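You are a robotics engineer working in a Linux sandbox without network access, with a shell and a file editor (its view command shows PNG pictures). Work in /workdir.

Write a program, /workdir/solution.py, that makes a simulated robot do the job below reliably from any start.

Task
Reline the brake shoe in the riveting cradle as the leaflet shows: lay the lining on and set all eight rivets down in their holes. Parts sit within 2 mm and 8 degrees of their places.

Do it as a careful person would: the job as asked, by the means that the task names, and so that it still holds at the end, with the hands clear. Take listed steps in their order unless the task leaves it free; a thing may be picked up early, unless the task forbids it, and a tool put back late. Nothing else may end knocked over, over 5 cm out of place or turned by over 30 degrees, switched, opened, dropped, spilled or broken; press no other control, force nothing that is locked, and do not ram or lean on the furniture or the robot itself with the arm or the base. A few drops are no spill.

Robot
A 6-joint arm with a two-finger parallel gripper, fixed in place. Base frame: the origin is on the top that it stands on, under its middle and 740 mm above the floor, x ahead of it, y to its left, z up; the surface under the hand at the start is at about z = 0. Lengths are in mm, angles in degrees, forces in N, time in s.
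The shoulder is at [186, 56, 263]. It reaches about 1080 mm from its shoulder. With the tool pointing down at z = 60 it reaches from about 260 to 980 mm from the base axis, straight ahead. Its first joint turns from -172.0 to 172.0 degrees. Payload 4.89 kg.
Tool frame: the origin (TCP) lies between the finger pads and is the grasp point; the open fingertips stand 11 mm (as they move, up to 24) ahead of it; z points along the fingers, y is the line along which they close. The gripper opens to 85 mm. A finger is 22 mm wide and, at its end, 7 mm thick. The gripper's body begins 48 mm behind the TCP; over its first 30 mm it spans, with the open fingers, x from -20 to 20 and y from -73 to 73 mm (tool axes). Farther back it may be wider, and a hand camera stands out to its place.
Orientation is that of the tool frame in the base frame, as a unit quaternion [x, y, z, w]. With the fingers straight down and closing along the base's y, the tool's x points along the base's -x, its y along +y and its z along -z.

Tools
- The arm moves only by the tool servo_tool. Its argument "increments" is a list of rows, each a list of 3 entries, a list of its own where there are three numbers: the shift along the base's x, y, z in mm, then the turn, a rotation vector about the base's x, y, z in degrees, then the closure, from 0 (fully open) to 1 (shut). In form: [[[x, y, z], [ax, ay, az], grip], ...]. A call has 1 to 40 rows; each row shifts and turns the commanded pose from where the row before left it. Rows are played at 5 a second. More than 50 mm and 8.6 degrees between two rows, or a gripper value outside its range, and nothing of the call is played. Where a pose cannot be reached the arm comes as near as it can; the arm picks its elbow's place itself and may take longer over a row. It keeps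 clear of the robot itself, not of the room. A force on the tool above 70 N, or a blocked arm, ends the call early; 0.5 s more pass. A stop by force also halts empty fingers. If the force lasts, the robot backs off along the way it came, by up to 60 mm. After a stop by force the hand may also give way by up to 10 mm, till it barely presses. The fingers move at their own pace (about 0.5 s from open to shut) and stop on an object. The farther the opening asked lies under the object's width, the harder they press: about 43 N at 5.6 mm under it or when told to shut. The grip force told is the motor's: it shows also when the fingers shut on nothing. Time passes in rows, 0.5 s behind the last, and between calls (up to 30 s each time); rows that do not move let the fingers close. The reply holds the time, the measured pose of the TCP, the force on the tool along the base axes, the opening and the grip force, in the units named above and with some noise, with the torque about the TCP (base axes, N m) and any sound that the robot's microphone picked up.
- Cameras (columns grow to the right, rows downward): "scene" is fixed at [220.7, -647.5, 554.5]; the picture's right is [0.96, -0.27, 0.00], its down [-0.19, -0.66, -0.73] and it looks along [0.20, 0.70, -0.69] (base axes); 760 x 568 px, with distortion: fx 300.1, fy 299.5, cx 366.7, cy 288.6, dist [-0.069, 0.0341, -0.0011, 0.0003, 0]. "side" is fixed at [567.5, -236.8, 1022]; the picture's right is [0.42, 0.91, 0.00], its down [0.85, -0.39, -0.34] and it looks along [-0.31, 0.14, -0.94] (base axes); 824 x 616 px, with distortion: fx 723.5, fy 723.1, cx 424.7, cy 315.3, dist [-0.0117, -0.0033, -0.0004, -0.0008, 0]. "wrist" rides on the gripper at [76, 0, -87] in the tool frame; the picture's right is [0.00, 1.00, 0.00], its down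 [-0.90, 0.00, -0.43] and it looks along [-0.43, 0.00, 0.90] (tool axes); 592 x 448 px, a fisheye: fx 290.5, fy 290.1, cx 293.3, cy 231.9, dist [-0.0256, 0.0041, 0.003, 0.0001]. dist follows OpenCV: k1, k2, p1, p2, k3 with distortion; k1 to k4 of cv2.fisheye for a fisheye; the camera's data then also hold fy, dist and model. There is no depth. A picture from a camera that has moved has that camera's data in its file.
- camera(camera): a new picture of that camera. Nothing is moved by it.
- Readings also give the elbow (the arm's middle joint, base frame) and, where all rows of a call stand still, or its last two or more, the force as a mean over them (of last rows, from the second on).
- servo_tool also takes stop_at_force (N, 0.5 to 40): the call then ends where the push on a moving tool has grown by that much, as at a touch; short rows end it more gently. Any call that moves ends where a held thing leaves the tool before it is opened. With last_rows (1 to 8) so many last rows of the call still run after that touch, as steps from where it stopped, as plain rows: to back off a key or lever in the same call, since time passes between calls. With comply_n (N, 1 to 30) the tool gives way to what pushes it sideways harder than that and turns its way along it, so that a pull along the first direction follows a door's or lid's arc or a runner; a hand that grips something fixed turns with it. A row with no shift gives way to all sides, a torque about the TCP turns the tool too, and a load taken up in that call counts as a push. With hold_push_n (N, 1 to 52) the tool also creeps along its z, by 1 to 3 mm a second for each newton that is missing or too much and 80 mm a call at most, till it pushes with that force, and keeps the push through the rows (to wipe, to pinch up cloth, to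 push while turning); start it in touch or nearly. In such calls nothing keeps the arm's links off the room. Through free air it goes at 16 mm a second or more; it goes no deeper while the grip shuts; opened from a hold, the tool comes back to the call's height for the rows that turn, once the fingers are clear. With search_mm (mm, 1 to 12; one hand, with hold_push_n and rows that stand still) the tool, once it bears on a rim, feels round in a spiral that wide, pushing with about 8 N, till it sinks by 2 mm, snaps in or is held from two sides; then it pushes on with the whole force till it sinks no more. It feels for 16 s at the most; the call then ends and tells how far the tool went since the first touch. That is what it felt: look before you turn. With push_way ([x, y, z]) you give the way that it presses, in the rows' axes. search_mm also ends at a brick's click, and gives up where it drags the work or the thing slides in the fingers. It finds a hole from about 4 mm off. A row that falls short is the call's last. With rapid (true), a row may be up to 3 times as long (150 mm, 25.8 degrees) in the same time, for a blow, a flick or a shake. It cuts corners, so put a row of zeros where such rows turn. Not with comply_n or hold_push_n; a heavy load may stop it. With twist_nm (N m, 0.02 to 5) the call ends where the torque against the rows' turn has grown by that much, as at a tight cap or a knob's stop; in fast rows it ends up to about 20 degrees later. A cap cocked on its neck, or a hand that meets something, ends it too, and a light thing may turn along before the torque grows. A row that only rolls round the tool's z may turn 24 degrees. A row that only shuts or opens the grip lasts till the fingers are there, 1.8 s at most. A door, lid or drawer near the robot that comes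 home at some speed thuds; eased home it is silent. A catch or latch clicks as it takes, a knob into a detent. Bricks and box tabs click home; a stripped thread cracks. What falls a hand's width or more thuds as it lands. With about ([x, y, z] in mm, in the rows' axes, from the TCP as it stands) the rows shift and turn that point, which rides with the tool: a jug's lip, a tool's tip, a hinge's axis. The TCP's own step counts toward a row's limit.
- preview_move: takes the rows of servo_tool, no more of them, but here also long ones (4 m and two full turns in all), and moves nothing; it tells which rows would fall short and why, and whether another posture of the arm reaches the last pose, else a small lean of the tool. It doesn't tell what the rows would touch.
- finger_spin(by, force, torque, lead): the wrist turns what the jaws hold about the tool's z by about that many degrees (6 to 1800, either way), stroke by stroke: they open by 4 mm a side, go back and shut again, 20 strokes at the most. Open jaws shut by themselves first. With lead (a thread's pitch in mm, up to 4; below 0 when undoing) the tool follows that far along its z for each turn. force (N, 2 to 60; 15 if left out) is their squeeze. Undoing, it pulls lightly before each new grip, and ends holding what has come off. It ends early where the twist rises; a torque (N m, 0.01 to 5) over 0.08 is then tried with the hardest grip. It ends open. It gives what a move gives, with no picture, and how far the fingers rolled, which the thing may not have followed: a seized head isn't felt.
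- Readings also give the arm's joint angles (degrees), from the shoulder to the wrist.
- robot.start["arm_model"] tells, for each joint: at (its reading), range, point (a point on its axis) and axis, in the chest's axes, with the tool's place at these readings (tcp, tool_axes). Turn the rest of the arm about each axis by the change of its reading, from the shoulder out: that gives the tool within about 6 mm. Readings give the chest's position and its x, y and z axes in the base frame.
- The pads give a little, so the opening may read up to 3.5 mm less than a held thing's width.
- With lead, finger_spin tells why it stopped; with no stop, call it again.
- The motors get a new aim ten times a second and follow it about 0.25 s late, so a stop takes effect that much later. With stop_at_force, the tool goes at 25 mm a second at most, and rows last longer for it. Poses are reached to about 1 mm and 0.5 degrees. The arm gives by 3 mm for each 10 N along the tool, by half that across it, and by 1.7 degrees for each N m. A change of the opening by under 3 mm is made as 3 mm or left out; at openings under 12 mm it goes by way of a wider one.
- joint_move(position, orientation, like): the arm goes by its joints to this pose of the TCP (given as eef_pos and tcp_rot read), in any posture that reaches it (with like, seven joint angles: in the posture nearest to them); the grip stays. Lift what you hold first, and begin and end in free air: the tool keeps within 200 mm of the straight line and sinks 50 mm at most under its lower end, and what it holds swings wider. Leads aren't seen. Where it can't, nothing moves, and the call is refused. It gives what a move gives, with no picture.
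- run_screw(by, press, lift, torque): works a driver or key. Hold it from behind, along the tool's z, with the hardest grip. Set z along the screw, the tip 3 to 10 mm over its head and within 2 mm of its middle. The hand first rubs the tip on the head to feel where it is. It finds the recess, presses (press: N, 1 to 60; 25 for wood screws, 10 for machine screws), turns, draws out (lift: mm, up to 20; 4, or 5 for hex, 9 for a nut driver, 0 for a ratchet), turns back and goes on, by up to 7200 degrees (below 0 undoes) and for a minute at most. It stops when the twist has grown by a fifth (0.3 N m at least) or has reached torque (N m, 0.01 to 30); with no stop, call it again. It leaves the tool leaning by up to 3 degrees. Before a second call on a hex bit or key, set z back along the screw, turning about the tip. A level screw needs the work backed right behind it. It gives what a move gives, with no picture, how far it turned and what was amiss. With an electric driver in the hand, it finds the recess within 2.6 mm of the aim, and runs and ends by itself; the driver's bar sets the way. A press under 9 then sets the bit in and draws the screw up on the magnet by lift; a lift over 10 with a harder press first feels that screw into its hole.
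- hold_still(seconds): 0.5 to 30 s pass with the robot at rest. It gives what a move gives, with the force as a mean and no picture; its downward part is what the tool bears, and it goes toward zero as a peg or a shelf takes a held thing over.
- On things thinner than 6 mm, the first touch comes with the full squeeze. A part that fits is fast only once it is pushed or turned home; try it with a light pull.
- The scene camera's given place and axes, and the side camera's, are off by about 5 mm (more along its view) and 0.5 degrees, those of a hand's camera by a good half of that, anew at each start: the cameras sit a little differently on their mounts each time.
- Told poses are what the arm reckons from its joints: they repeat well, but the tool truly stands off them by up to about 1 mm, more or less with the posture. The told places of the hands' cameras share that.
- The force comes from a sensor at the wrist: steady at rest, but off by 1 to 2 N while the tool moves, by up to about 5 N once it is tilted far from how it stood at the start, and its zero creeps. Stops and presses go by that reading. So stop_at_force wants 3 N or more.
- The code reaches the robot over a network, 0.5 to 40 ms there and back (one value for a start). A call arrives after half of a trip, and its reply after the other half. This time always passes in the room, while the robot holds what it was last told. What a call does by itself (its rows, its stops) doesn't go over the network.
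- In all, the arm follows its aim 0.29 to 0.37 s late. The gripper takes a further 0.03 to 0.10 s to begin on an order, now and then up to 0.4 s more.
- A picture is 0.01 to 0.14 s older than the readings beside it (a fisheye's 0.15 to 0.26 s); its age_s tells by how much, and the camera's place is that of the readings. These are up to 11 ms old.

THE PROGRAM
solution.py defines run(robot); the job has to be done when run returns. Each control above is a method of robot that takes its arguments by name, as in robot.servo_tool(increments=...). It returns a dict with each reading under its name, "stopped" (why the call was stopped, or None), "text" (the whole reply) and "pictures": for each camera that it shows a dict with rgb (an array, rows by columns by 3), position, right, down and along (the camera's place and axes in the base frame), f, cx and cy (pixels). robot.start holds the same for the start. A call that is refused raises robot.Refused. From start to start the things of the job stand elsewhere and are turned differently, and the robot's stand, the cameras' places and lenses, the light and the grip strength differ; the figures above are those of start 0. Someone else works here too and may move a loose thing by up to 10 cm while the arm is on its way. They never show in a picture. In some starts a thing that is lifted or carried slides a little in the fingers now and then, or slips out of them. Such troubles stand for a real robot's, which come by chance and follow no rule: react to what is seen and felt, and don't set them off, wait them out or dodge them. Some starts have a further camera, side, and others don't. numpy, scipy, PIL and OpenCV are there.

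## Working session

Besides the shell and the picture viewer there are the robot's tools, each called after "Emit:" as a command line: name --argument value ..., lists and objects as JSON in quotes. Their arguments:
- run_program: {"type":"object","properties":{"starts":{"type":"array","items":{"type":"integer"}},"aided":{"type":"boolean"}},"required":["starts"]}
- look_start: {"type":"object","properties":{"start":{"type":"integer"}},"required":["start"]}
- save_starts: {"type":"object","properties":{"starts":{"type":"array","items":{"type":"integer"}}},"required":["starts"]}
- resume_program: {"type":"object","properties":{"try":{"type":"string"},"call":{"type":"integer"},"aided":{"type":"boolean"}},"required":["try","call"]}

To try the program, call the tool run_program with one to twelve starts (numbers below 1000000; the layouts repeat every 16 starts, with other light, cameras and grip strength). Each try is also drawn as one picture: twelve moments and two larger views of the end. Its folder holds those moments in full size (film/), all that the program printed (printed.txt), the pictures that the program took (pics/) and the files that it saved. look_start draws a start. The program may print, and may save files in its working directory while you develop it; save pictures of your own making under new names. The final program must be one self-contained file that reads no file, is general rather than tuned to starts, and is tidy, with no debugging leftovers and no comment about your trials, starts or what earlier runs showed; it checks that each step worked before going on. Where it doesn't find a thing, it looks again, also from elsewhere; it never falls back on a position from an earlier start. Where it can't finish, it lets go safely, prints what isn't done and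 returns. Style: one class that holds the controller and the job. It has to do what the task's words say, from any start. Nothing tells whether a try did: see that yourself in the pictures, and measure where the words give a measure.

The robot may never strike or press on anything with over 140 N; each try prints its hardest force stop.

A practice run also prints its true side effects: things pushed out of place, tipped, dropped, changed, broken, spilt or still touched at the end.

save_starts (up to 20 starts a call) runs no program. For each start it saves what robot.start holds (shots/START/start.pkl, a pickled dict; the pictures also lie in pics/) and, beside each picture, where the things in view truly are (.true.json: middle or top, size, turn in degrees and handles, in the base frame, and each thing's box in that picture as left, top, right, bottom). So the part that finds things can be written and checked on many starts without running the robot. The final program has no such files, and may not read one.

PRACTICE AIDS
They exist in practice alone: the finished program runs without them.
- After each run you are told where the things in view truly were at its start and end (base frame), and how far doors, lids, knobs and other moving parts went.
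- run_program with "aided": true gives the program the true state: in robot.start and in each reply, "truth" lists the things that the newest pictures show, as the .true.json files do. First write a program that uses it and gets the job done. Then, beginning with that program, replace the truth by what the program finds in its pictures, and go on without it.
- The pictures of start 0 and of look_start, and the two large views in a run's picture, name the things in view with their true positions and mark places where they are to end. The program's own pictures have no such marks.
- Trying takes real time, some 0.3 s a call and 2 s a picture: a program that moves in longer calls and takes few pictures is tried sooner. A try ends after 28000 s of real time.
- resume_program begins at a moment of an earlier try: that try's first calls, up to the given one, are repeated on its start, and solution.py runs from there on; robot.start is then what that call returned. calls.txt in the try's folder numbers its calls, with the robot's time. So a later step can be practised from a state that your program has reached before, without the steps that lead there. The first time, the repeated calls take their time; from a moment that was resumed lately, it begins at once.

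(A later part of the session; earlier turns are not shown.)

```bash
cd /workdir && cat parts/d_models.py parts/e_rivets.py
```

```text
# ---------------------------------------------------------------- what the things look like

def arch_curves(radius, bore, half_width, half_arc):
    """The rims of the eight holes and the two long edges of an arch."""
    curves = []
    for angle, side in HOLES:
        rim, place = ring(bore), on_arch(radius, angle, side)
        rim[:, 2] = -rim[:, 0] ** 2 / (2 * radius)
        curves.append(curve(carry(place, rim), place[:3, 2]))
    for side in (-half_width, half_width):
        places = np.array([on_arch(radius, angle, side)
                           for angle in np.linspace(-half_arc, half_arc, 33)])
        curves.append(curve(places[:, :3, 3], places[1:, :3, 2]))
    return curves


def lining_outline():
    curves = arch_curves(LINING_RADIUS, COUNTERBORE, LINING_HALF_WIDTH, LINING_HALF_ARC)
    for angle in (-LINING_HALF_ARC, LINING_HALF_ARC):
        ends = [on_arch(LINING_RADIUS, angle, side * LINING_HALF_WIDTH) for side in (-1, 1)]
        curves.append(segment(ends[0][:3, 3], ends[1][:3, 3], ends[0][:3, 2]))
    return rigid_outline(curves, 0.45)


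def cradle_outline():
    """The tops of the cradle's guides, and the bare shoe."""
    (start, end), (inner, outer), top = CHEEK
    cheek, stop = top - SHOE_CROWN, END_STOP[1] - SHOE_CROWN
    curves = mirrored([segment((start, outer, cheek), (end, outer, cheek), step=2),
                       segment((end, 0, stop), (end, inner, stop), step=2)])
    return rigid_outline(curves + arch_curves(SHOE_RADIUS, SHOE_BORE, SHOE_HALF_WIDTH, 24), 0.45)


def pad_outline(opening):
    """The finger pads in the tool frame: their grey flanks and the far edges of their faces."""
    flank = [(11, 1.6, -2.7), (11, 6.9, -2.7), (11, 6.9, -37), (11, 1.6, -37), (11, 1.6, -2.7)]
    edges = [*zip(flank, flank[1:]), ((-10.3, 0, -5), (-10.3, 0, -33)), ((-7, 0, 0), (7, 0, 0))]
    tip = np.array([0, opening / 2, fingertip(opening)])
    curves = [segment(tip + start, tip + end, step=1.5) for start, end in edges]
    return rigid_outline(curves + [elements * (1, -1, 1) for elements in curves], -2)


def rivet_outline(eye):
    """A rivet's silhouette; its rounded edges make it look a little slimmer than it is."""
    pieces = []
    for radius, height, outward in ((7.7, -0.5, 1), (7.6, -2.2, -1), (3.7, -20.2, -1)):
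        elements = curve(ring(radius, height, int(4 * radius)), UP)
        wall_seen = elements[:, 0, :2] @ eye[:2] > radius ** 2
        pieces.append(elements[wall_seen != (outward * (eye[2] - height) > 0)])
    across = 3.7 * unit(np.cross(UP, eye))
    pieces += [segment(way - 3 * UP, way - 20 * UP, step=1.5) for way in (across, -across)]
    head, shank = np.concatenate(pieces[:2]), np.concatenate(pieces[2:])
    sight = unit(eye - shank[:, 0])
    for height in (0, -HEAD_THICK):
        passing = shank[:, 0] + sight * ((height - shank[:, 0, 2]) / (sight[:, 2] + 1e-9))[:, None]
        clear = np.hypot(passing[:, 0], passing[:, 1]) > HEAD_RADIUS
        shank, sight = shank[clear], sight[clear]
    return tuple(np.concatenate([head, shank]).swapaxes(0, 1)[:2])


def cradle_pattern():
    """A grey shoe between green guides, on a green base that stands on wood."""
    guides = [[(x * 75, y), (x * 102, y)] for x in (-1, 1) for y in (-20, -7, 7, 20)]
    guides += [[(x * along, y * 15), (x * along, y * 34)]
               for x in (-1, 1) for y in (-1, 1) for along in (78, 88)]
    base = border(rectangle(*CRADLE_BASE[:2], step=25), 7)[:, ::-1]
    return [("red", 84, np.array(guides, float), 0.15), ("red", CRADLE_BASE[2], base, 0.25)]


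def lining_pattern():
    """A grey strip on wood."""
    return [("wood", 42, border(rectangle(92, LINING_HALF_WIDTH, step=16), 10)[:, ::-1], 0.2)]


def board_pattern(half, bushes=()):
    """A pale board on the darker bench, with its brown bushes."""
    pattern = [("blue", BOARD_TOP, border(rectangle(*half, step=20), 6), 0.25)]
    if bushes:
        pairs = [[(x + 19 * a, y + 19 * b), (x + 6 * a, y + 6 * b)]
                 for x, y in bushes for a, b in ((1, 1), (-1, -1))]
        pattern.append(("blue", BUSH_TOP, np.array(pairs, float), 0.15))
    return pattern


def leaflet_pattern():
    """The white sheet's foot on the bench; the leaflet leans back towards +y."""
    half = LEAFLET_HALF[0]
    foot = [segment(start, end, step=step) for start, end, step in (
        ((-half, 24, 0), (-half, 4, 0), 4), ((-half, 0, 0), (half, 0, 0), 20),
        ((half, 4, 0), (half, 24, 0), 4))]
    return [("paper", 8, border(foot, 7), 0.8)]


def lining_guesses(views, cradle, cell=5.0, margin=18):
    """The poses, level or leaning, at which the lining's holes fall best on dark spots."""
    frame = cradle @ shift(z=-SHOE_CROWN)
    steps = [np.arange(low - margin * cell, high + margin * cell, cell)
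             for low, high in ((-430, 430), (-200, 160), (30, 135))]
    grid = carry(frame, np.stack(np.meshgrid(*steps, indexing="ij"), -1))
    dark = sum(view.sample(view.dark_spots(), view.project(grid)) for view in views)
    places = grid[margin:-margin, margin:-margin, margin:-margin]
    holes = [carry(on_arch(LINING_RADIUS, *hole), (0, 0, -3)) for hole in HOLES]
    (x, y, z), found = places.shape[:3], []
    for yaw, pitch, roll in product(range(-90, 90, 5), range(-54, 55, 6), (0, -20, 20)):
        pose = turn(z=yaw) @ turn(y=pitch) @ turn(x=roll)
        cells = (carry(pose, holes) / cell).round().astype(int) + margin
        total = sum(dark[a:a + x, b:b + y, c:c + z] for a, b, c in cells)
        pose = frame @ pose
        pose[:3, 3] = places[np.unravel_index(total.argmax(), total.shape)]
        found.append((total.max(), pose))
    return [pose for _, pose in sorted(found, key=lambda result: -result[0])[:30]]


def loose_lining(views, cradle):
    """The pose of the lining, wherever it rests face up, and the support for it."""
    sights = [(view, lining_outline()) for view in views]

    def best_of(guesses):
        fits = [fit(sights, guess, (4, 4, 4, 8, 4, 4), (7, 6, 5, 4, 3, 2, 1.5))
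                for guess in guesses]
        return max(fits, key=lambda result: result[1] * evidence(sights, result[0][None])[0])

    level = locate(views, lining_pattern(), cradle[:3, 3], 480)[0]
    level = level @ shift(z=LINING_RISE + BOARD_TOP / 2)
    near = [(view, lining_outline()) for view in best_views(views, level[:3, 3], 2) or views]
    level = best_nudge(near, level, (10, 8, 12, 0, 0, 2), 2.0)
    lining, support = fit(near, level, (3, 3, 3, 2, 3, 3))
    if support > 0.6:
        return lining, support
    lining = best_of(lining_guesses(views, cradle))[0]
    return best_of([lining @ on_arch(LINING_RADIUS, rows * 2 * HOLES[2][0]) for rows in (0, 1, -1)])


def arch_solids(crown, radius):
    """An arch as a row of boxes, one of them flat on each pair of holes."""
    return [solid(crown @ on_arch(radius, angle) @ shift(z=-20), (15, SHOE_HALF_WIDTH, 20))
            for angle in np.linspace(HOLES[4][0], HOLES[6][0], 7)]


def upright_solid(pose, x_range, y_range, top, rounding=0.0):
    """A box that stands on the bench, placed in the level frame of a pose."""
    low, high = np.array([x_range, y_range, (0, top)], float).T
    floor = shift(*pose[:2, 3]) @ turn(z=heading(pose[:3, 0]))
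    return solid(floor @ shift(*(low + high) / 2), np.abs(high - low) / 2, rounding)


def cradle_solids(cradle):
    length, width, top = CRADLE_BASE
    solids = [upright_solid(cradle, (-length, length), (-width, width), top),
              upright_solid(cradle, (-95, 95), (-SHOE_HALF_WIDTH, SHOE_HALF_WIDTH), 65)]
    for end in (-1, 1):
        solids.append(upright_solid(cradle, np.multiply(end, END_STOP[0]), (-30, 30), END_STOP[1]))
        solids += [upright_solid(cradle, np.multiply(end, CHEEK[0]), np.multiply(side, CHEEK[1]),
                                 CHEEK[2]) for side in (-1, 1)]
    return solids + arch_solids(cradle, SHOE_RADIUS)


def board_solids(board, half, bushes=()):
    return ([upright_solid(board, (-half[0], half[0]), (-half[1], half[1]), BOARD_TOP)]
            + [upright_solid(board, (x, x), (y, y), BUSH_TOP, BUSH_RADIUS) for x, y in bushes])


def leaflet_solids(leaflet):
    """The leaning sheet with a margin that grows upward, and the unseen room behind it."""
    width, length = LEAFLET_HALF
    sheet = leaflet @ turn(x=2.5 - LEAFLET_LEAN) @ shift(y=60, z=length)
    return [solid(sheet, (width, 60, length), 3),
            upright_solid(leaflet, (-900, 900), (220, 600), 1500)]


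def rivet_solids(pose):
    return [solid(pose @ shift(z=-HEAD_THICK / 2), (0, 0, HEAD_THICK / 2), HEAD_RADIUS),
            solid(pose @ shift(z=-RIVET_LENGTH / 2), (0, 0, RIVET_LENGTH / 2), SHANK_RADIUS)]


# ---------------------------------------------------------------- finding rivets

@dataclass(eq=False)
class Rivet:
    """A loose rivet: its pose, how clearly it was seen, and how often the hand missed it."""
    pose: np.ndarray
    score: float
    sure: bool = False
    misses: int = 0


def grid_of(pose, reach, cell):
    """The pose shifted over a level grid, the unshifted one first."""
    steps = sorted(np.arange(-reach, reach + cell / 2, cell), key=abs)
    poses = np.tile(pose, (len(steps) ** 2, 1, 1))
    poses[:, :2, 3] += list(product(steps, steps))
    return poses


def rivet_match(views, poses, layer="brass"):
    """How well the views show a rivet's silhouette with brass inside it, for each pose.

    The layer "shine" also takes anything white for brass; it serves where a rivet is expected.
    """
    inside = np.vstack([ring(4.5, -1, 6)[1:], [(0, 0, -1), (0, 0, -8), (0, 0, -13)]])
    edges, brass = [], []
    for view in views:
        pixels, normals = edge_pixels(view, rivet_outline, poses)
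        strength = edge_strength(view, pixels, normals) * view.sample(view.free, pixels)
        edges.append(strength.mean(1))
        brass.append(view.sample(view.layers[layer], view.project(carry(poses, inside))).mean(1))
    return np.mean(edges, 0) * np.sqrt((np.mean(brass, 0) + np.max(brass, 0)) / 2)


def best_views(views, point, count=4):
    """The views that see a point most steeply and closely."""
    def remoteness(view):
        way = view.camera[:3, 3] - point
        return np.linalg.norm(way) / unit(way)[2] ** 2
    return sorted((view for view in views if view.sees(point)), key=remoteness)[:count]


def rivet_near(views, point, grounds, reach=7.5):
    """The rivet that rests near a point at one of these heights, and how well it matches."""
    views = best_views(views, point)
    if not views:
        return None, 0.0
    standing, upside_down = shift(z=RIVET_LENGTH), turn(x=180)
    lying = [turn(z=yaw) @ shift(8, 0, LYING_HEIGHT) @ turn(y=LYING_TILT)
             for yaw in range(0, 360, 20)]
    results = []
    for rests in ([standing], [upside_down], lying):
        best, best_score = None, -1.0
        for rest, ground in product(rests, grounds):
            poses = grid_of(shift(*point[:2], ground) @ rest, reach, 1.5)
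            scores = rivet_match(views, poses)
            if scores.max() > best_score:
                best, best_score = poses[scores.argmax()], scores.max()
        best = settle_rivet(views, best)
        results.append((best, rivet_match(views, best[None])[0]))
        if results[-1][1] > CLEAR_RIVET:
            break
    return max(results, key=lambda result: result[1])


def fit_rivet(views, pose, axes, spread):
    """Fit a rivet that may be off by the spread along and about the axes of another frame."""
    frame = axes.copy()
    frame[:3, 3] = carry(pose, (0, 0, -HEAD_THICK / 2))
    rest = inverse(frame) @ pose

    def outline(eye):
        points, ways = rivet_outline(carry(inverse(rest), eye))
        return carry(rest, points), ways @ rest[:3, :3].T
    return fit([(view, outline) for view in views], frame, spread, (3, 2, 1.5))[0] @ rest


def settle_rivet(views, pose):
    """Fit a rivet that rests on something level."""
    return fit_rivet(views, pose, np.eye(4), (2, 2, 0, 0, 0, 0 if abs(pose[2, 2]) > 0.9 else 8))


def rivet_anyhow(views, point):
    """The rivet whose bulk is at a point, whichever way it leans, and how well it matches."""
    moves, found = np.array(list(product((0, -2, 2, -4, 4), repeat=3))), []
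    for slant in range(0, 181, 20):
        for yaw in np.linspace(0, 360, 1 + int(17 * np.sin(np.radians(slant))), endpoint=False):
            poses = np.tile(turn(z=yaw) @ turn(y=slant) @ shift(z=5), (len(moves), 1, 1))
            poses[:, :3, 3] += point + moves
            scores = rivet_match(views, poses)
            found.append((scores.max(), poses[scores.argmax()]))
    poses = [fit_rivet(views, pose, pose, (2, 2, 2, 10, 10, 0))
             for _, pose in sorted(found, key=lambda result: -result[0])[:6]]
    return max(((pose, rivet_match(views, pose[None])[0]) for pose in poses),
               key=lambda result: result[1])


def brass_spots(views, centre, reach, cell=2.0):
    """Places on the bench where the views show a spot of brass."""
    steps = np.arange(-reach, reach, cell)
    grid = np.dstack(np.meshgrid(steps, steps, indexing="ij")) + centre[:2]
    spots = np.zeros(grid.shape[:2])
    for height in (LYING_HEIGHT, RIVET_LENGTH, BOARD_TOP + RIVET_LENGTH):
        brass = np.nan_to_num(top_down(views, "brass", grid, height))
        spot = ndimage.gaussian_filter(brass, 3 / cell) - ndimage.gaussian_filter(brass, 10 / cell)
        np.maximum(spots, spot, out=spots)
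    peaks = (spots > 0.17) & (spots == ndimage.maximum_filter(spots, int(14 / cell)))
    return [np.r_[place, BOARD_TOP] for place in grid[peaks]]


def brass_bulks(views, centre, reach, cell=2.5):
    """Points in the room at which at least two of the views show brass."""
    steps = np.arange(-reach, reach, cell)
    grid = np.stack(np.meshgrid(centre[0] + steps, centre[1] + steps, np.arange(0, 135, cell)), -1)
    brass = []
    for view in views:
        pixels = view.project(grid)
        brass.append(view.sample(view.layers["brass"], pixels) * view.sample(view.free, pixels))
    brass = np.sort(brass, 0)
    bulk = ndimage.gaussian_filter((brass[-2] + brass[-3:].min(0)) / 2, 3 / cell)
    peaks = (bulk > 0.3) & (bulk == ndimage.maximum_filter(bulk, int(14 / cell)))
    return grid[peaks][np.argsort(-bulk[peaks])]


def without_rivet(views, pose):
    """Copies of the views in which the brass of this rivet is wiped out."""
    views = [copy(view) for view in views]
    for view in views:
        view.layers = {"brass": view.layers["brass"].copy()}
        hull = cv2.convexHull(edge_pixels(view, rivet_outline, pose[None])[0][0].astype(np.int32))
        cv2.fillConvexPoly(view.layers["brass"], hull, 0)
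        cv2.polylines(view.layers["brass"], [hull], True, 0, 3)
    return views


def sift_rivets(views, found):
    """The true ones of these (pose, score), the clearest first; no brass serves two of them."""
    rivets = []
    for pose, _ in sorted(found, key=lambda result: -result[1]):
        seeing = [] if pose is None else best_views(views, pose[:3, 3])
        score = rivet_match(seeing, pose[None])[0] if seeing else 0.0
        if score > LEAST_RIVET:
            rivets.append(Rivet(pose, score))
            views = without_rivet(views, pose)
    return rivets


def held_rivet(view, expected):
    """The pose in the tool frame of a rivet between the pads, and how well it matches.

    A view can't tell a slide along its line of sight, so only slides across that are tried.
    """
    head = carry(expected, (0, 0, -HEAD_THICK / 2))
    across = unit(np.cross((0, 1, 0), head - view.mount[:3, 3]) + (1, 0, 0))
    slides = sorted(np.arange(-10, 10.1, 0.5), key=abs)
    best, best_score = None, -1.0
    for tilt, roll in product((0, -6, 6, -12, 12, -20, 20, -30, 30), (0, -5, 5, -10, 10)):
        rest = shift(*head) @ turn(roll, tilt) @ shift(*-head) @ expected
        poses = view.hand @ np.array([shift(*slide * across) @ rest for slide in slides])
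        unlikeliness = np.abs(slides) / 100 + np.hypot(tilt, roll) / 300
        scores = rivet_match([view], poses, "shine") - unlikeliness
        if scores.max() > best_score:
            best, best_score = poses[scores.argmax()], scores.max()
    axes = view.hand @ turn(y=-np.degrees(np.arcsin(across[2])))
    best = fit_rivet([view], best, axes, (1, 0.3, 0, 2, 3, 2))
    return inverse(view.hand) @ best, rivet_match([view], best[None], "shine")[0]


def hole_shows(view, hole):
    """What a slanting view shows in a hole: "seated", "empty" or "other"; None if it can't tell.

    A seated head lies below the lining's face, so that the hole's far wall shows beyond it.
    """
    eye = carry(inverse(hole), view.camera[:3, 3])
    slant = np.hypot(*eye[:2]) / max(eye[2], 1)
    if not 0.33 < slant < 1.2 or np.linalg.norm(eye) > 280:
        return None
    sunk, far = np.array([SEAT_DEPTH * slant, 0, 0]), slice(8, 17)
    zones = (ring(3.5, 0, 8) + sunk / 2, ring(HEAD_RADIUS - 2)[far] + sunk,
             ring(HEAD_RADIUS + 0.1)[far] + sunk / 2, ring(COUNTERBORE + 2.3))
    pixels = [view.project(carry(hole @ turn(z=heading(eye)), zone)) for zone in zones]
    shown = [view.sample(view.free, zone) > 0.5 for zone in pixels]
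    if np.mean(np.concatenate(shown[:3])) < 0.85 or shown[3].mean() < 0.5:
        return None
    colour = np.dstack([view.layers["yellow"], view.layers["green"]])
    middle, edge, wall, around = (view.sample(colour, zone[ok]) for zone, ok in zip(
        pixels, (shown[0], shown[1] & shown[2], shown[1] & shown[2], shown[3])))
    plain = np.median(around, 0)
    glare = np.clip(plain[1] + 0.1, 5.4, 5.52)
    head = np.mean((middle[:, 0] > plain[0] + 0.3) | (middle[:, 1] > glare))
    sunken = np.mean((wall < edge - 0.17).any(1))
    beside = np.mean((around[:, 0] > plain[0] + 0.3) | (around[:, 1] > max(plain[1] + 0.15, 5.38)))
    hole_shows.last = slant, head, sunken, beside
    if beside > 0.1:
        return "other"
    return "seated" if head > 0.85 and sunken > 0.5 else "empty" if head < 0.6 else "other"
```

```bash
cd /workdir && cat parts/f_grips.py parts/m_motion.py
```

```text
# ---------------------------------------------------------------- ways to hold the parts

@dataclass
class Held:
    """A part in the hand: its pose in the tool frame, its width, and the tries left with it."""
    pose: np.ndarray
    width: float
    tries: int = 2

    def is_rivet(self):
        return self.width < LINING_HALF_WIDTH

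    def spheres(self):
        if self.is_rivet():
            return np.c_[carry(self.pose, [(0, 0, -17), (0, 0, -2)]), (6, 8)]
        return np.array([[*carry(self.pose @ on_arch(LINING_RADIUS, angle, side), (0, 0, -6)), 10]
                         for angle in range(-30, 31, 6) for side in (-20, 20)])


def rivet_hold(tilt):
    """A rivet in the tool frame, held by its head and tilted so much about the closing line.

    The head sits near the pads' leading edge or corner, so that most of the shank sticks out.
    """
    slope = max(abs(np.tan(np.radians(tilt))), 1e-3)
    from_tip, from_edge = min(3.3 + slope / 2, 4.3), min(3.3 + 0.5 / slope, PAD_HALF_WIDTH)
    across = -np.sign(tilt) * (PAD_HALF_WIDTH - from_edge)
    return (shift(across, 0, fingertip(2 * HEAD_RADIUS) - from_tip) @ turn(y=180.0 - tilt)
            @ shift(z=HEAD_THICK / 2))


def rivet_holds(tilt):
    """The ways to take a rivet that leans so much by its head, as its poses in the tool frame."""
    if tilt < 25:
        return [rivet_hold(angle) for angle in (0, 10, -10, 20, -20, 30)]
    holds = [rivet_hold(tilt + lean) for lean in (-30, -20, -10, -4, 0, 6)]
    return holds + [turn(z=180) @ hold for hold in holds]


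def pinches(rivet):
    """All ways in which the pads meet a rivet from opposite sides: poses, openings and costs.

    Lengthwise, a pad has to reach past the middle of the shank's end, or it rides up the shank.
    """
    def contact(points, among, side):
        reach = np.where(among, side * points[..., 1], -99)
        touching = reach > reach.max(1, keepdims=True) - 0.6
        return (points * touching[..., None]).sum(1) / touching.sum(1, keepdims=True), touching

    shank = [ring(SHANK_RADIUS, -depth, 12) for depth in range(6, 22, 3)]
    skin = np.vstack([ring(HEAD_RADIUS, -depth) for depth in (0, HEAD_THICK)] + shank)
    leans = [(np.eye(4), 3)] + [(turn(*spin), 15) for lean in (12, 24, 36, 48)
                                for spin in ring(lean, 0, 12)[1:]]
    turns = np.array([turn(z=heading(rivet[:3, 2])) @ lean @ hand_pose((0, 0, 0), yaw)
                      for lean, step in leans for yaw in range(0, 360, step)])
    grasps, openings, costs = [], [], []
    for along, across, depth in product((-1.5, -10, -16), (0, -4, 4, -7, 7), (3.3, 4.5, 6)):
        tips = shift(*carry(rivet, (0, 0, along))) @ turns @ shift(across, 0, depth)
        points = carry(inverse(tips), carry(rivet, skin))
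        margin = np.minimum(PAD_HALF_WIDTH - np.abs(points[..., 0]), -points[..., 2])
        (left, on_left), (right, on_right) = (contact(points, margin > 0, side) for side in (1, -1))
        high, low = (contact(points, margin > -1.5, side)[0][:, 1] for side in (1, -1))
        cover = np.minimum((margin * on_left).max(1), (margin * on_right).max(1))
        skew = np.degrees(np.arccos(np.clip(unit(left - right)[:, 1], -1, 1)))
        tips[:, :3, 3] += tips[:, :3, 1] * (high + low)[:, None] / 2
        rides_up = (high - low > 18) & (margin[:, -len(shank[-1]):].mean(1) < 0.5)
        good = (cover > 1) & (skew < 35) & ~rides_up
        grasps.append(tips[good] @ shift(z=-fingertip(2 * HEAD_RADIUS)))
        openings.append(3 * np.ceil(np.maximum(high - low + 5, 14)[good] / 3))
        costs.append((skew / 4 + 5 * np.maximum(3 - cover, 0))[good])
    return map(np.concatenate, (grasps, openings, costs))


def lining_hold(tilt, angle, spin):
    """The lining in the tool frame, held across its arch with the fingertips clear of the shoe."""
    reach = LINING_THICK - 2 - PAD_HALF_WIDTH * abs(np.sin(np.radians(tilt)))
    return (shift(z=fingertip(2 * LINING_HALF_WIDTH)) @ turn(y=180.0 - tilt) @ shift(z=reach)
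            @ inverse(on_arch(LINING_RADIUS, angle)) @ turn(z=spin))


def lean_of(poses):
    """How far the tool is from pointing straight down."""
    return np.degrees(np.arccos(np.clip(-poses[..., 2, 2], -1, 1)))


# ---------------------------------------------------------------- the job

class Reliner:
    """The controller, what it knows of the bench, and the job."""

    def __init__(self, robot):
        self.robot = robot
        self.reading = robot.start
        self.aim = self.pose()
        self.opening = FULL_OPENING
        self.held = None
        self.told_mount = inverse(self.aim) @ camera_pose(robot.start["pictures"]["wrist"])
        self.mount = self.told_mount
        self.cradle = self.lining = self.leaflet = self.depot = None
        self.boards = []
        self.rivets = []
        self.doubts = []
        self.attempt, self.mishaps = self.aim, []
        self.searches = self.lap = 0
        self.lining_laid = self.upset = False
        self.seated = [False] * len(HOLES)

    # ------------------------------------------------------------ moving

    def pose(self):
        pose = shift(*self.reading["eef_pos"])
        pose[:3, :3] = Rotation.from_quat(self.reading["tcp_rot"]).as_matrix()
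        return pose

    def load(self):
        """The downward force on the hand, after rows that stood still."""
        return -self.reading["mean force"][2]

    def flipped(self):
        return self.reading["joint angles"][5] < 0

    def joints(self):
        return joints_of(self.aim[None], self.flipped())[0]

    def lag(self):
        """What has to be added to an aim nearby for the hand to get there."""
        return self.aim @ inverse(self.pose())

    def rows(self, poses):
        grip = float(np.clip(1 - self.opening / FULL_OPENING, 0, 1))
        steps = map(difference, [self.aim, *poses[:-1]], poses)
        return [[move.tolist(), spin.tolist(), grip] for move, spin in steps]

    def play(self, poses, rest=1, **guard):
        """Run through the poses, a row each. Tell whether a touch ended a guarded move."""
        poses = list(poses) + [poses[-1]] * rest
        for first in range(0, len(poses), 40):
            part = poses[first:first + 40]
            try:
                self.reading = self.robot.servo_tool(increments=self.rows(part), **guard)
            except self.robot.Refused as refusal:
                raise Trouble(f"a move was refused: {refusal}") from refusal
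            move, spin = map(np.linalg.norm, difference(part[-1], self.pose()))
            stopped, astray = self.reading["stopped"], move > 6 or spin > 3
            short = "out of reach" in self.reading["text"]
            self.aim = self.pose() if stopped or astray or short else part[-1]
            if self.held and self.reading["opening"] < self.held.width / 5:
                self.doubts.append(self.aim[:3, 3])
                self.held = None
                raise Trouble("a part slipped out of the fingers")
            if stopped and guard or "hold_push_n" in guard:
                return True
            if stopped or astray or short and (spin > 1.2 or guard and move > 1.5):
                self.upset |= not short
                raise Trouble(stopped or "the arm fell short of its aim")
        return False

    def line(self, goal, step=15.0, **guard):
        return self.play(between(self.aim, goal, step, 6.0), **guard)

    def feel_round(self):
        """Press the held part down and feel round in a spiral till it sinks."""
        self.play([self.aim], rest=2, hold_push_n=10, search_mm=4, push_way=[0, 0, -1])
        self.aim = self.pose()

    def grip(self, opening):
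        self.opening = opening
        self.play([self.aim], rest=3)
        return self.reading["opening"]

    def let_go(self, opening, way):
        self.held = None
        self.grip(opening)
        self.line(shift(*way * 32) @ self.aim, 8)

    def solids(self):
        """Everything known to stand on the bench."""
        solids = [part for rivet in self.rivets for part in rivet_solids(rivet.pose)]
        solids += [part for board in self.boards for part in board_solids(*board)]
        if self.cradle is not None:
            solids += cradle_solids(self.cradle)
        if self.lining is not None:
            solids += arch_solids(self.lining, LINING_RADIUS)
        if self.leaflet is not None:
            return solids + leaflet_solids(self.leaflet)
        return solids + [upright_solid(np.eye(4), (-900, 900), (-900, 900), UNKNOWN_HEIGHT)]

    def distance(self, points):
        """How far points are from the bench and its things."""
        distance = points[..., 2].copy()
        for obstacle in self.solids():
            np.minimum(distance, solid_distance(points, obstacle), out=distance)
        return distance

    def room(self, poses, spheres):
        """For each pose, the least distance of the spheres from the bench and its things."""
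        points = carry(poses.reshape(-1, 4, 4), spheres[:, :3])
        return (self.distance(points) - spheres[:, 3]).min(1).reshape(poses.shape[:-2])

    def arm_room(self, joints, spheres):
        """For each posture, the room left to the robot itself, and between wrist and things."""
        wrists = self.distance(arm_of(joints)[2]).min(1) - WRIST_RADIUS
        return np.minimum(body_room(joints, spheres), wrists)

    def bulk(self):
        """The hand and what it holds, as spheres."""
        if self.held:
            return np.vstack([hand_spheres(self.held.width), self.held.spheres()])
        return np.vstack([hand_spheres(self.reading["opening"]), hand_spheres(self.opening)])

    def effort(self, ways):
        """A cost for each run of poses, with the wrist plain and flipped.

        Far from here, leaning or cramped costs more; so does flipping with a part in the hand,
        and so does whatever is like an attempt that went wrong.
        """
        costs, burden = [], lean_of(ways[:, 0]) / 5
        for mishap in self.mishaps:
            change = inverse(mishap) @ ways[:, 0]
            near = np.linalg.norm(change[:, :3, 3], axis=1) < 45
            burden += 4 * (near & (change[:, 0, 0] > 0.8))
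        for flipped in (False, True):
            joints = joints_of(ways.reshape(-1, 4, 4), flipped)
            body = self.arm_room(joints, hand_spheres(30)).reshape(ways.shape[:2]).min(1)
            cost = (np.abs(joints[::ways.shape[1]] - self.joints()).max(1) / 60
                    + burden + np.maximum(15 - body, 0) / 4 + 3 * np.maximum(-body, 0)
                    + (flipped != self.flipped()) * (10 if self.held else 1))
            costs.append(np.where(body > -8, cost, np.inf))
        return np.array(costs)

    def back_off(self, spheres):
        """If these spheres are close to something, move the hand back or up, where that helps."""
        poses = np.array([self.aim, self.aim @ shift(z=-30), shift(z=30) @ self.aim])
        if self.room(poses, spheres)[0] < 15:
            note("back off", self.room(poses, spheres), self.room(poses, self.bulk()))
            with suppress(Trouble):
                self.line(poses[self.room(poses, self.bulk()).argmax()], 8)

    def make_room(self):
        """Before the empty fingers open or close, take them to where they have room for it."""
        wanted, spheres = self.opening, self.bulk()
        if not self.held and abs(wanted - self.reading["opening"]) > 5:
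            self.opening = self.reading["opening"]
            self.back_off(spheres)
            self.back_off(spheres)
            self.opening = wanted

    def draw_back(self):
        """Take the hand away from the things, and then from the robot's body, if it is close."""
        self.opening = self.opening if self.held else max(self.opening, RELEASE_OPENING)
        spheres = self.bulk()
        self.back_off(spheres)
        with suppress(Trouble):
            if body_room(self.joints()[None], spheres)[0] < 0:
                steps = product((0, -18, 18), repeat=3)
                poses = np.array([shift(*step) @ self.aim for step in steps])
                body = body_room(joints_of(poses, self.flipped()), spheres)
                self.line(poses[np.minimum(body, self.room(poses, spheres)).argmax()], 8)

    def in_reach(self, poses):
        """Ask the robot whether it can run through these poses."""
        try:
            reply = self.robot.preview_move(increments=self.rows(poses))
        except self.robot.Refused:
            return False
        return "fall short" not in reply["text"]

    def route(self, goal, beyond=()):
        """Poses to a posture, and on through those beyond, clear of everything; or None.

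        Only near its ends may the way be as tight as they are.
        """
        start, spheres = self.joints(), self.bulk()
        ends = arm_of(np.array([start, goal]))[0]
        end_room = self.room(ends, spheres)
        least_room = min(end_room.min() - 2, 15)
        least_arm_room = min(self.arm_room(np.array([start, goal]), spheres).min() - 2, 0)

        @cache
        def free(here, there):
            joints = sweep(here, there, 3)
            poses = arm_of(joints)[0]
            from_ends = np.linalg.norm(poses[:, None, :3, 3] - ends[:, :3, 3], axis=2).min(1)
            wanted = np.maximum(least_room, np.minimum(from_ends / 5 - 12, 8))
            return ((self.room(poses, spheres) >= wanted).all()
                    and self.arm_room(joints, spheres).min() >= least_arm_room)

        def length(stops):
            places = arm_of(np.array(stops))[0][:, :3, 3]
            return np.linalg.norm(np.diff(places, axis=0), axis=1).sum()

        if end_room[1] < 0:
            return None
        outs, backs = perches(start), perches(goal)
        paths = [[outs[0], out, back, backs[0], *map(tuple, beyond)]
                 for out, back in product(outs, backs)]
        for stops in sorted(paths, key=length):
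            legs = [leg for leg in pairwise(stops) if leg[0] != leg[1]]
            if all(free(*leg) for leg in legs[::-1]):
                postures = [posture for leg in legs for posture in (*sweep(*leg), leg[1])]
                return arm_of(np.array(postures or [goal]))[0]
        return None

    def flip(self):
        """Turn the wrist over, well above the bench; tell whether there was room for that."""
        now = self.joints()
        for swing in sorted(range(-60, 61, 15), key=abs):
            stops = np.c_[[now[0] + swing] * 2, WRIST_FLIP, [np.clip(now[5], -120, 120)] * 2]
            first, last = stops[::-1] if self.flipped() else stops
            roomy = self.room(arm_of(sweep(first, last))[0], self.bulk()).min() > 45
            if roomy and (poses := self.route(first, [last])) is not None:
                note("flip")
                self.play(poses)
                return True
        return False

    def travel(self, ways, costs=0.0):
        """Go to the start of the cheapest run of poses that the arm can do; give its number."""
        self.make_room()
        ways = np.array(ways)
        starts = np.array([joints_of(ways[:, 0], flipped) for flipped in (False, True)])
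        costs = costs + np.zeros((2, len(ways)))
        for _ in range(14):
            totals = costs + self.effort(ways)
            choice = np.unravel_index(totals.argmin(), totals.shape)
            if not np.isfinite(totals[choice]):
                break
            if choice[0] != self.flipped():
                if not self.flip():
                    costs[choice[0]] = np.inf
                continue
            poses = self.route(starts[choice])
            if poses is not None:
                few = poses[::-(len(poses) // 30 + 1)][::-1]
                if self.in_reach([*few, *ways[choice[1], 1:]]):
                    self.cost = totals[choice]
                    self.attempt = ways[choice[1], 0]
                    self.play(poses)
                    return choice[1]
            note("way refused", poses is None, starts[choice], totals[choice])
            costs[np.abs(starts - starts[choice]).max(2) < 20] += 1.5
            costs[choice] = np.inf
        raise Trouble("the arm finds no free way")
```

```bash
cd /workdir && cat parts/n_look.py
```

```text
    # ------------------------------------------------------------ looking

    def screens(self):
        """What may hide a rivet: the cradle with the lining on it."""
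        if not self.lining_laid:
            return []
        return cradle_solids(self.cradle) + arch_solids(self.lining, LINING_RADIUS)

    def look(self):
        picture = self.robot.camera(camera="wrist")["pictures"]["wrist"]
        hand = camera_pose(picture) @ inverse(self.told_mount)
        return View(picture, hand, self.mount, self.reading["opening"], self.screens())

    def look_at(self, target, eyes, yaw=None):
        """A view of the target from one of these places, the earlier ones preferred."""
        outward = unit((target - SHOULDER) * (1, 1, 0))
        places = [(rank + out / 15 + up / 15, eye + out * outward + up * UP)
                  for rank, eye in enumerate(eyes) for out, up in ((0, 0), (40, 0), (80, 30))]
        turns = [hand_pose((0, 0, 0), spin + (yaw or 0), lean)
                 for spin in range(0, 360, 20) for lean in (0, 12, 24, -12, -24)]
        poses, costs = [], []
        for (cost, eye), pose in product(places, turns):
            sight = unit(target - eye) @ pose[:3, :3]
            aside = np.degrees(np.arccos(np.clip(sight @ BEST_SIGHT, -1, 1)))
            if aside < 22:
                poses.append(shift(*eye - pose[:3, :3] @ self.mount[:3, 3]) @ pose)
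                askew = 0 if yaw is None else abs(wrap(heading(-pose[:3, 0]) - yaw)) / 5
                costs.append(cost + aside / 8 + askew)
        poses = np.array(poses)
        costs = np.where(self.room(poses, self.bulk()) > 15, costs, np.inf)
        self.travel(poses[:, None], costs)
        return self.look()

    def look_down(self, places, height, openings=()):
        """Views from above these places of the cradle's frame; those out of reach are left out."""
        views, yaw = [], heading(self.cradle[:3, 1])
        for index, (along, across) in enumerate(places):
            eye = carry(self.cradle, (along, across, height - SHOE_CROWN))
            target = carry(self.cradle, (along, across + height / 8, -SHOE_CROWN))
            if openings:
                self.opening = openings[index]
            with suppress(Trouble):
                views.append(self.look_at(target, [eye], yaw))
        return views

    def look_around(self, point, distance, count=2):
        """Views of a point from well-separated directions, past the cradle where that can be."""
        views = []
        for _ in range(count):
            ways = [(turn(z=spin) @ turn(y=slant))[:3, 2]
                    for slant in (20, 35) for spin in range(0, 360, 60)] + [UP]
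            ways = [way for way in ways if all(
                way @ unit(view.camera[:3, 3] - point) < 0.88 for view in views)]
            ways = [way for way in ways if not hidden(point, point + way, self.screens())] or ways
            ways.sort(key=lambda way: -way @ unit(carry(self.aim, self.mount[:3, 3]) - point))
            with suppress(Trouble):
                views.append(self.look_at(point, [point + distance * way for way in ways]))
        return views

    def calibrate(self, views):
        """Find how the camera sits on the hand from where the views show the finger pads."""
        sights = []
        for view in map(copy, views):
            view.hand, view.free = np.eye(4), view.lens
            sights.append((view, pad_outline(view.opening)))
        error = best_nudge(sights[-3:], np.eye(4), (9, 9, 9, 0, 0, 0), 1.0)
        error, support = fit(sights, error, (3, 3, 3, 0.2, 0.2, 0.2))
        note("pads", support, error[:3, 3])
        if support < 0.4:
            raise Trouble("the finger pads are not made out")
        self.mount = inverse(error) @ self.mount
        for view in views:
            view.remount(self.mount)

    def find_cradle(self):
        """Look from high up, from one side after another, till the cradle shows."""
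        views = []
        for bearing in (0, 35, -35, 70, -70):
            pose = turn(z=bearing) @ hand_pose((400, 0, 380), 0)
            with suppress(Trouble):
                self.travel([[pose]], [[0.0], [np.inf]])
                views.append(self.look())
                cradle, match = locate(views, cradle_pattern(), np.array([250.0, 0.0]), 520)
                note("cradle", match)
                if match > 0.7:
                    if cradle[:2, 1] @ (cradle[:2, 3] - SHOULDER[:2]) < 0:
                        cradle = cradle @ turn(z=180)
                    self.cradle = cradle @ shift(z=SHOE_CROWN)
                    return views
        raise Trouble("the cradle is not found")

    def fit_cradle(self, views, span):
        """Place the cradle anew, taking it to be off by so many mm at most."""
        sights = [(view, cradle_outline()) for view in views]
        guess = best_nudge(sights, self.cradle, (span, span, 0, 0, 0, span / 2), 1.5)
        cradle, support = fit(sights, guess, (2, 2, 1, 0, 0, 1))
        note("cradle fit", support, cradle[:3, 3], heading(cradle[:3, 0]))
        if support < 0.4:
            raise Trouble("the cradle is not made out")
        self.cradle = cradle

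    def map_bench(self, views):
        """Place the leaflet and the boards."""
        centre = self.cradle[:3, 3]
        leaflet, match = locate(views, leaflet_pattern(), centre, 350, 360)
        note("leaflet", match)
        if match < 0.6:
            raise Trouble("the leaflet is not found")
        self.leaflet, self.boards = leaflet, []
        for half, bushes in ((RIVET_BOARD_HALF, BUSHES), (LINING_BOARD_HALF, ())):
            board, match = locate(views, board_pattern(half, bushes), centre, 420,
                                  360 if bushes else 180, [known[0] for known in self.boards])
            note("board", match, board[:2, 3])
            if match > 0.6:
                outline = rigid_outline(rectangle(*half, BOARD_TOP))
                sights = [(view, outline) for view in best_views(views, board[:3, 3], 3)]
                board = fit(sights, board, (4, 4, 0, 0, 0, 3), (6, 4, 3, 2))[0]
                self.boards.append((board, half, bushes))

    def take_stock(self):
        """See anew where the leaflet, the boards and the cradle with its lining stand."""
        views = self.look_down(((250, -20), (0, -20), (-250, -20)), 340)
        self.map_bench(views)
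        cradle = locate(views, cradle_pattern(), self.cradle[:3, 3], 250)[0] @ shift(z=SHOE_CROWN)
        cradle = cradle @ turn(z=180 * (cradle[:3, 0] @ self.cradle[:3, 0] < 0))
        laid = inverse(self.cradle) @ self.lining
        sights = [(view, lining_outline()) for view in views]
        guess = best_nudge(sights, cradle @ laid, (8, 8, 0, 0, 0, 4), 2.0)
        lining, support = fit(sights, guess, (2, 2, 0, 0, 0, 1))
        move, spin = map(np.linalg.norm, difference(self.lining, lining))
        note("stock", support, move, spin)
        self.lining_laid = support > 0.45
        if not self.lining_laid:
            raise Trouble("the lining is no longer seen on the shoe")
        if move > 5 or spin > 1.5:
            self.cradle, self.lining = lining @ inverse(laid), lining
        self.upset = False

    def grounds_at(self, point):
        """The heights of what a rivet can rest on near this place."""
        tops = [(board, half, BOARD_TOP) for board, half, _ in self.boards]
        tops.append((self.cradle, CRADLE_BASE[:2], CRADLE_BASE[2]))
        for pose, half, top in tops:
            beyond = (np.abs(carry(inverse(pose), point)[:2]) - half).max()
            if beyond < 10:
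                return [top] if beyond < -10 else [0.0, top]
        return [0.0]

    def note_rivets(self, views, centre, reach, close):
        """Replace what is known of the loose rivets in a square by what the views show there.

        Close views also show rivets that lean on something or lie on the cradle.
        """
        def inside(point):
            return np.abs(point[:2] - centre[:2]).max() < reach and best_views(views, point)

        def on_bench(point):
            along, across, _ = carry(inverse(self.leaflet), point)
            in_cradle = np.abs(carry(inverse(self.cradle), point)[:2]) < (108, 33)
            return across < (4 if abs(along) < LEAFLET_HALF[0] else 190) and not in_cradle.all()

        def judged(new):
            """The better of a find and what was known there; None for one that isn't credible."""
            place = new.pose[:3, 3]
            centred = close and np.linalg.norm((place - centre)[:2]) < 40
            sunk = self.distance(carry(new.pose, [(0, 0, -HEAD_THICK / 2)]))[0] < -2
            if sunk or centred and new.score < DUBIOUS_RIVET and not self.lap:
                return None
            new.sure = centred or new.score > FAIR_RIVET and (close or new.pose[2, 2] > 0.9)
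            for old in known:
                if np.linalg.norm(old.pose[:3, 3] - place) < 5:
                    new.misses = old.misses
                    return old if old.sure and not new.sure else new
            return new

        known, self.rivets = self.rivets, []
        for index in np.flatnonzero(self.seated):
            views = without_rivet(views, self.hole(index) @ shift(z=-2))
        found = [rivet_near(views, spot, self.grounds_at(spot))
                 for spot in filter(on_bench, brass_spots(views, centre, reach))]
        if close and len(views) > 1:
            rest = views
            for rivet in sift_rivets(views, found):
                rest = without_rivet(rest, rivet.pose) if rivet.score > FAIR_RIVET else rest
            points = [point for point in brass_bulks(rest, centre, reach)
                      if -7 < self.distance(point[None])[0] < 22
                      and len(best_views(rest, point)) > 1]
            leaning = [rivet_anyhow(best_views(rest, point), point) for point in points[:3]]
            found += [(pose, 0.9 * score) for pose, score in leaning]
        found = [rivet for rivet in map(judged, sift_rivets(views, found)) if rivet]
        self.rivets = found + [old for old in known if not inside(old.pose[:3, 3]) and all(
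            np.linalg.norm(old.pose[:3, 3] - new.pose[:3, 3]) > 12 for new in found)]
        note("rivets", [(round(r.score, 2), r.pose[:3, 3].round().astype(int).tolist(),
                         round(r.pose[2, 2], 1)) for r in found])

    def survey_rivets(self, variant):
        """Search the whole bench for loose rivets; each variant looks from other places."""
        self.opening = FULL_OPENING
        near, far = ((-85, 10), (20, -110), (-130, 60))[variant % 3]
        alongs = np.array([-290, -150, -30, 90, 200, 300, 400]) - 35 * (variant % 3)
        views = self.look_down(list(zip(alongs, cycle((near, far)))), 290)
        if len(views) < 3:
            raise Trouble("the bench cannot be looked over")
        self.map_bench(views)
        self.note_rivets(views, self.cradle[:3, 3], 540, False)

    def search_on(self):
        """Look for more rivets: twice over the whole bench, then closely, a part at a time."""
        self.lap, step = divmod(self.searches, len(SEARCH_PLACES) + 2)
        self.searches += 1
        if self.lap > 2:
            raise Trouble("no further rivet is found")
        if step < 2:
            self.survey_rivets(2 * self.lap + step)
        else:
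            along, across = SEARCH_PLACES[step - 2]
            self.search_near(carry(self.cradle, (along - 40 * self.lap, across, 0)))

    def search_near(self, point):
        """Look closely round a place, and note the rivets that are loose or seated there."""
        along, across, _ = np.abs(carry(inverse(self.cradle), point))
        on_cradle = along < 115 and across < 45 and point[2] > 45
        self.opening = FULL_OPENING
        views = self.look_around(np.r_[point[:2], 90 if on_cradle else 15], 210, 3)
        if along < 200 and across < 130:
            for index in range(len(HOLES)):
                state = self.hole_state(index, views)
                self.seated[index] = state == "seated" if state else self.seated[index]
        self.note_rivets(views, point, 130, True)
```

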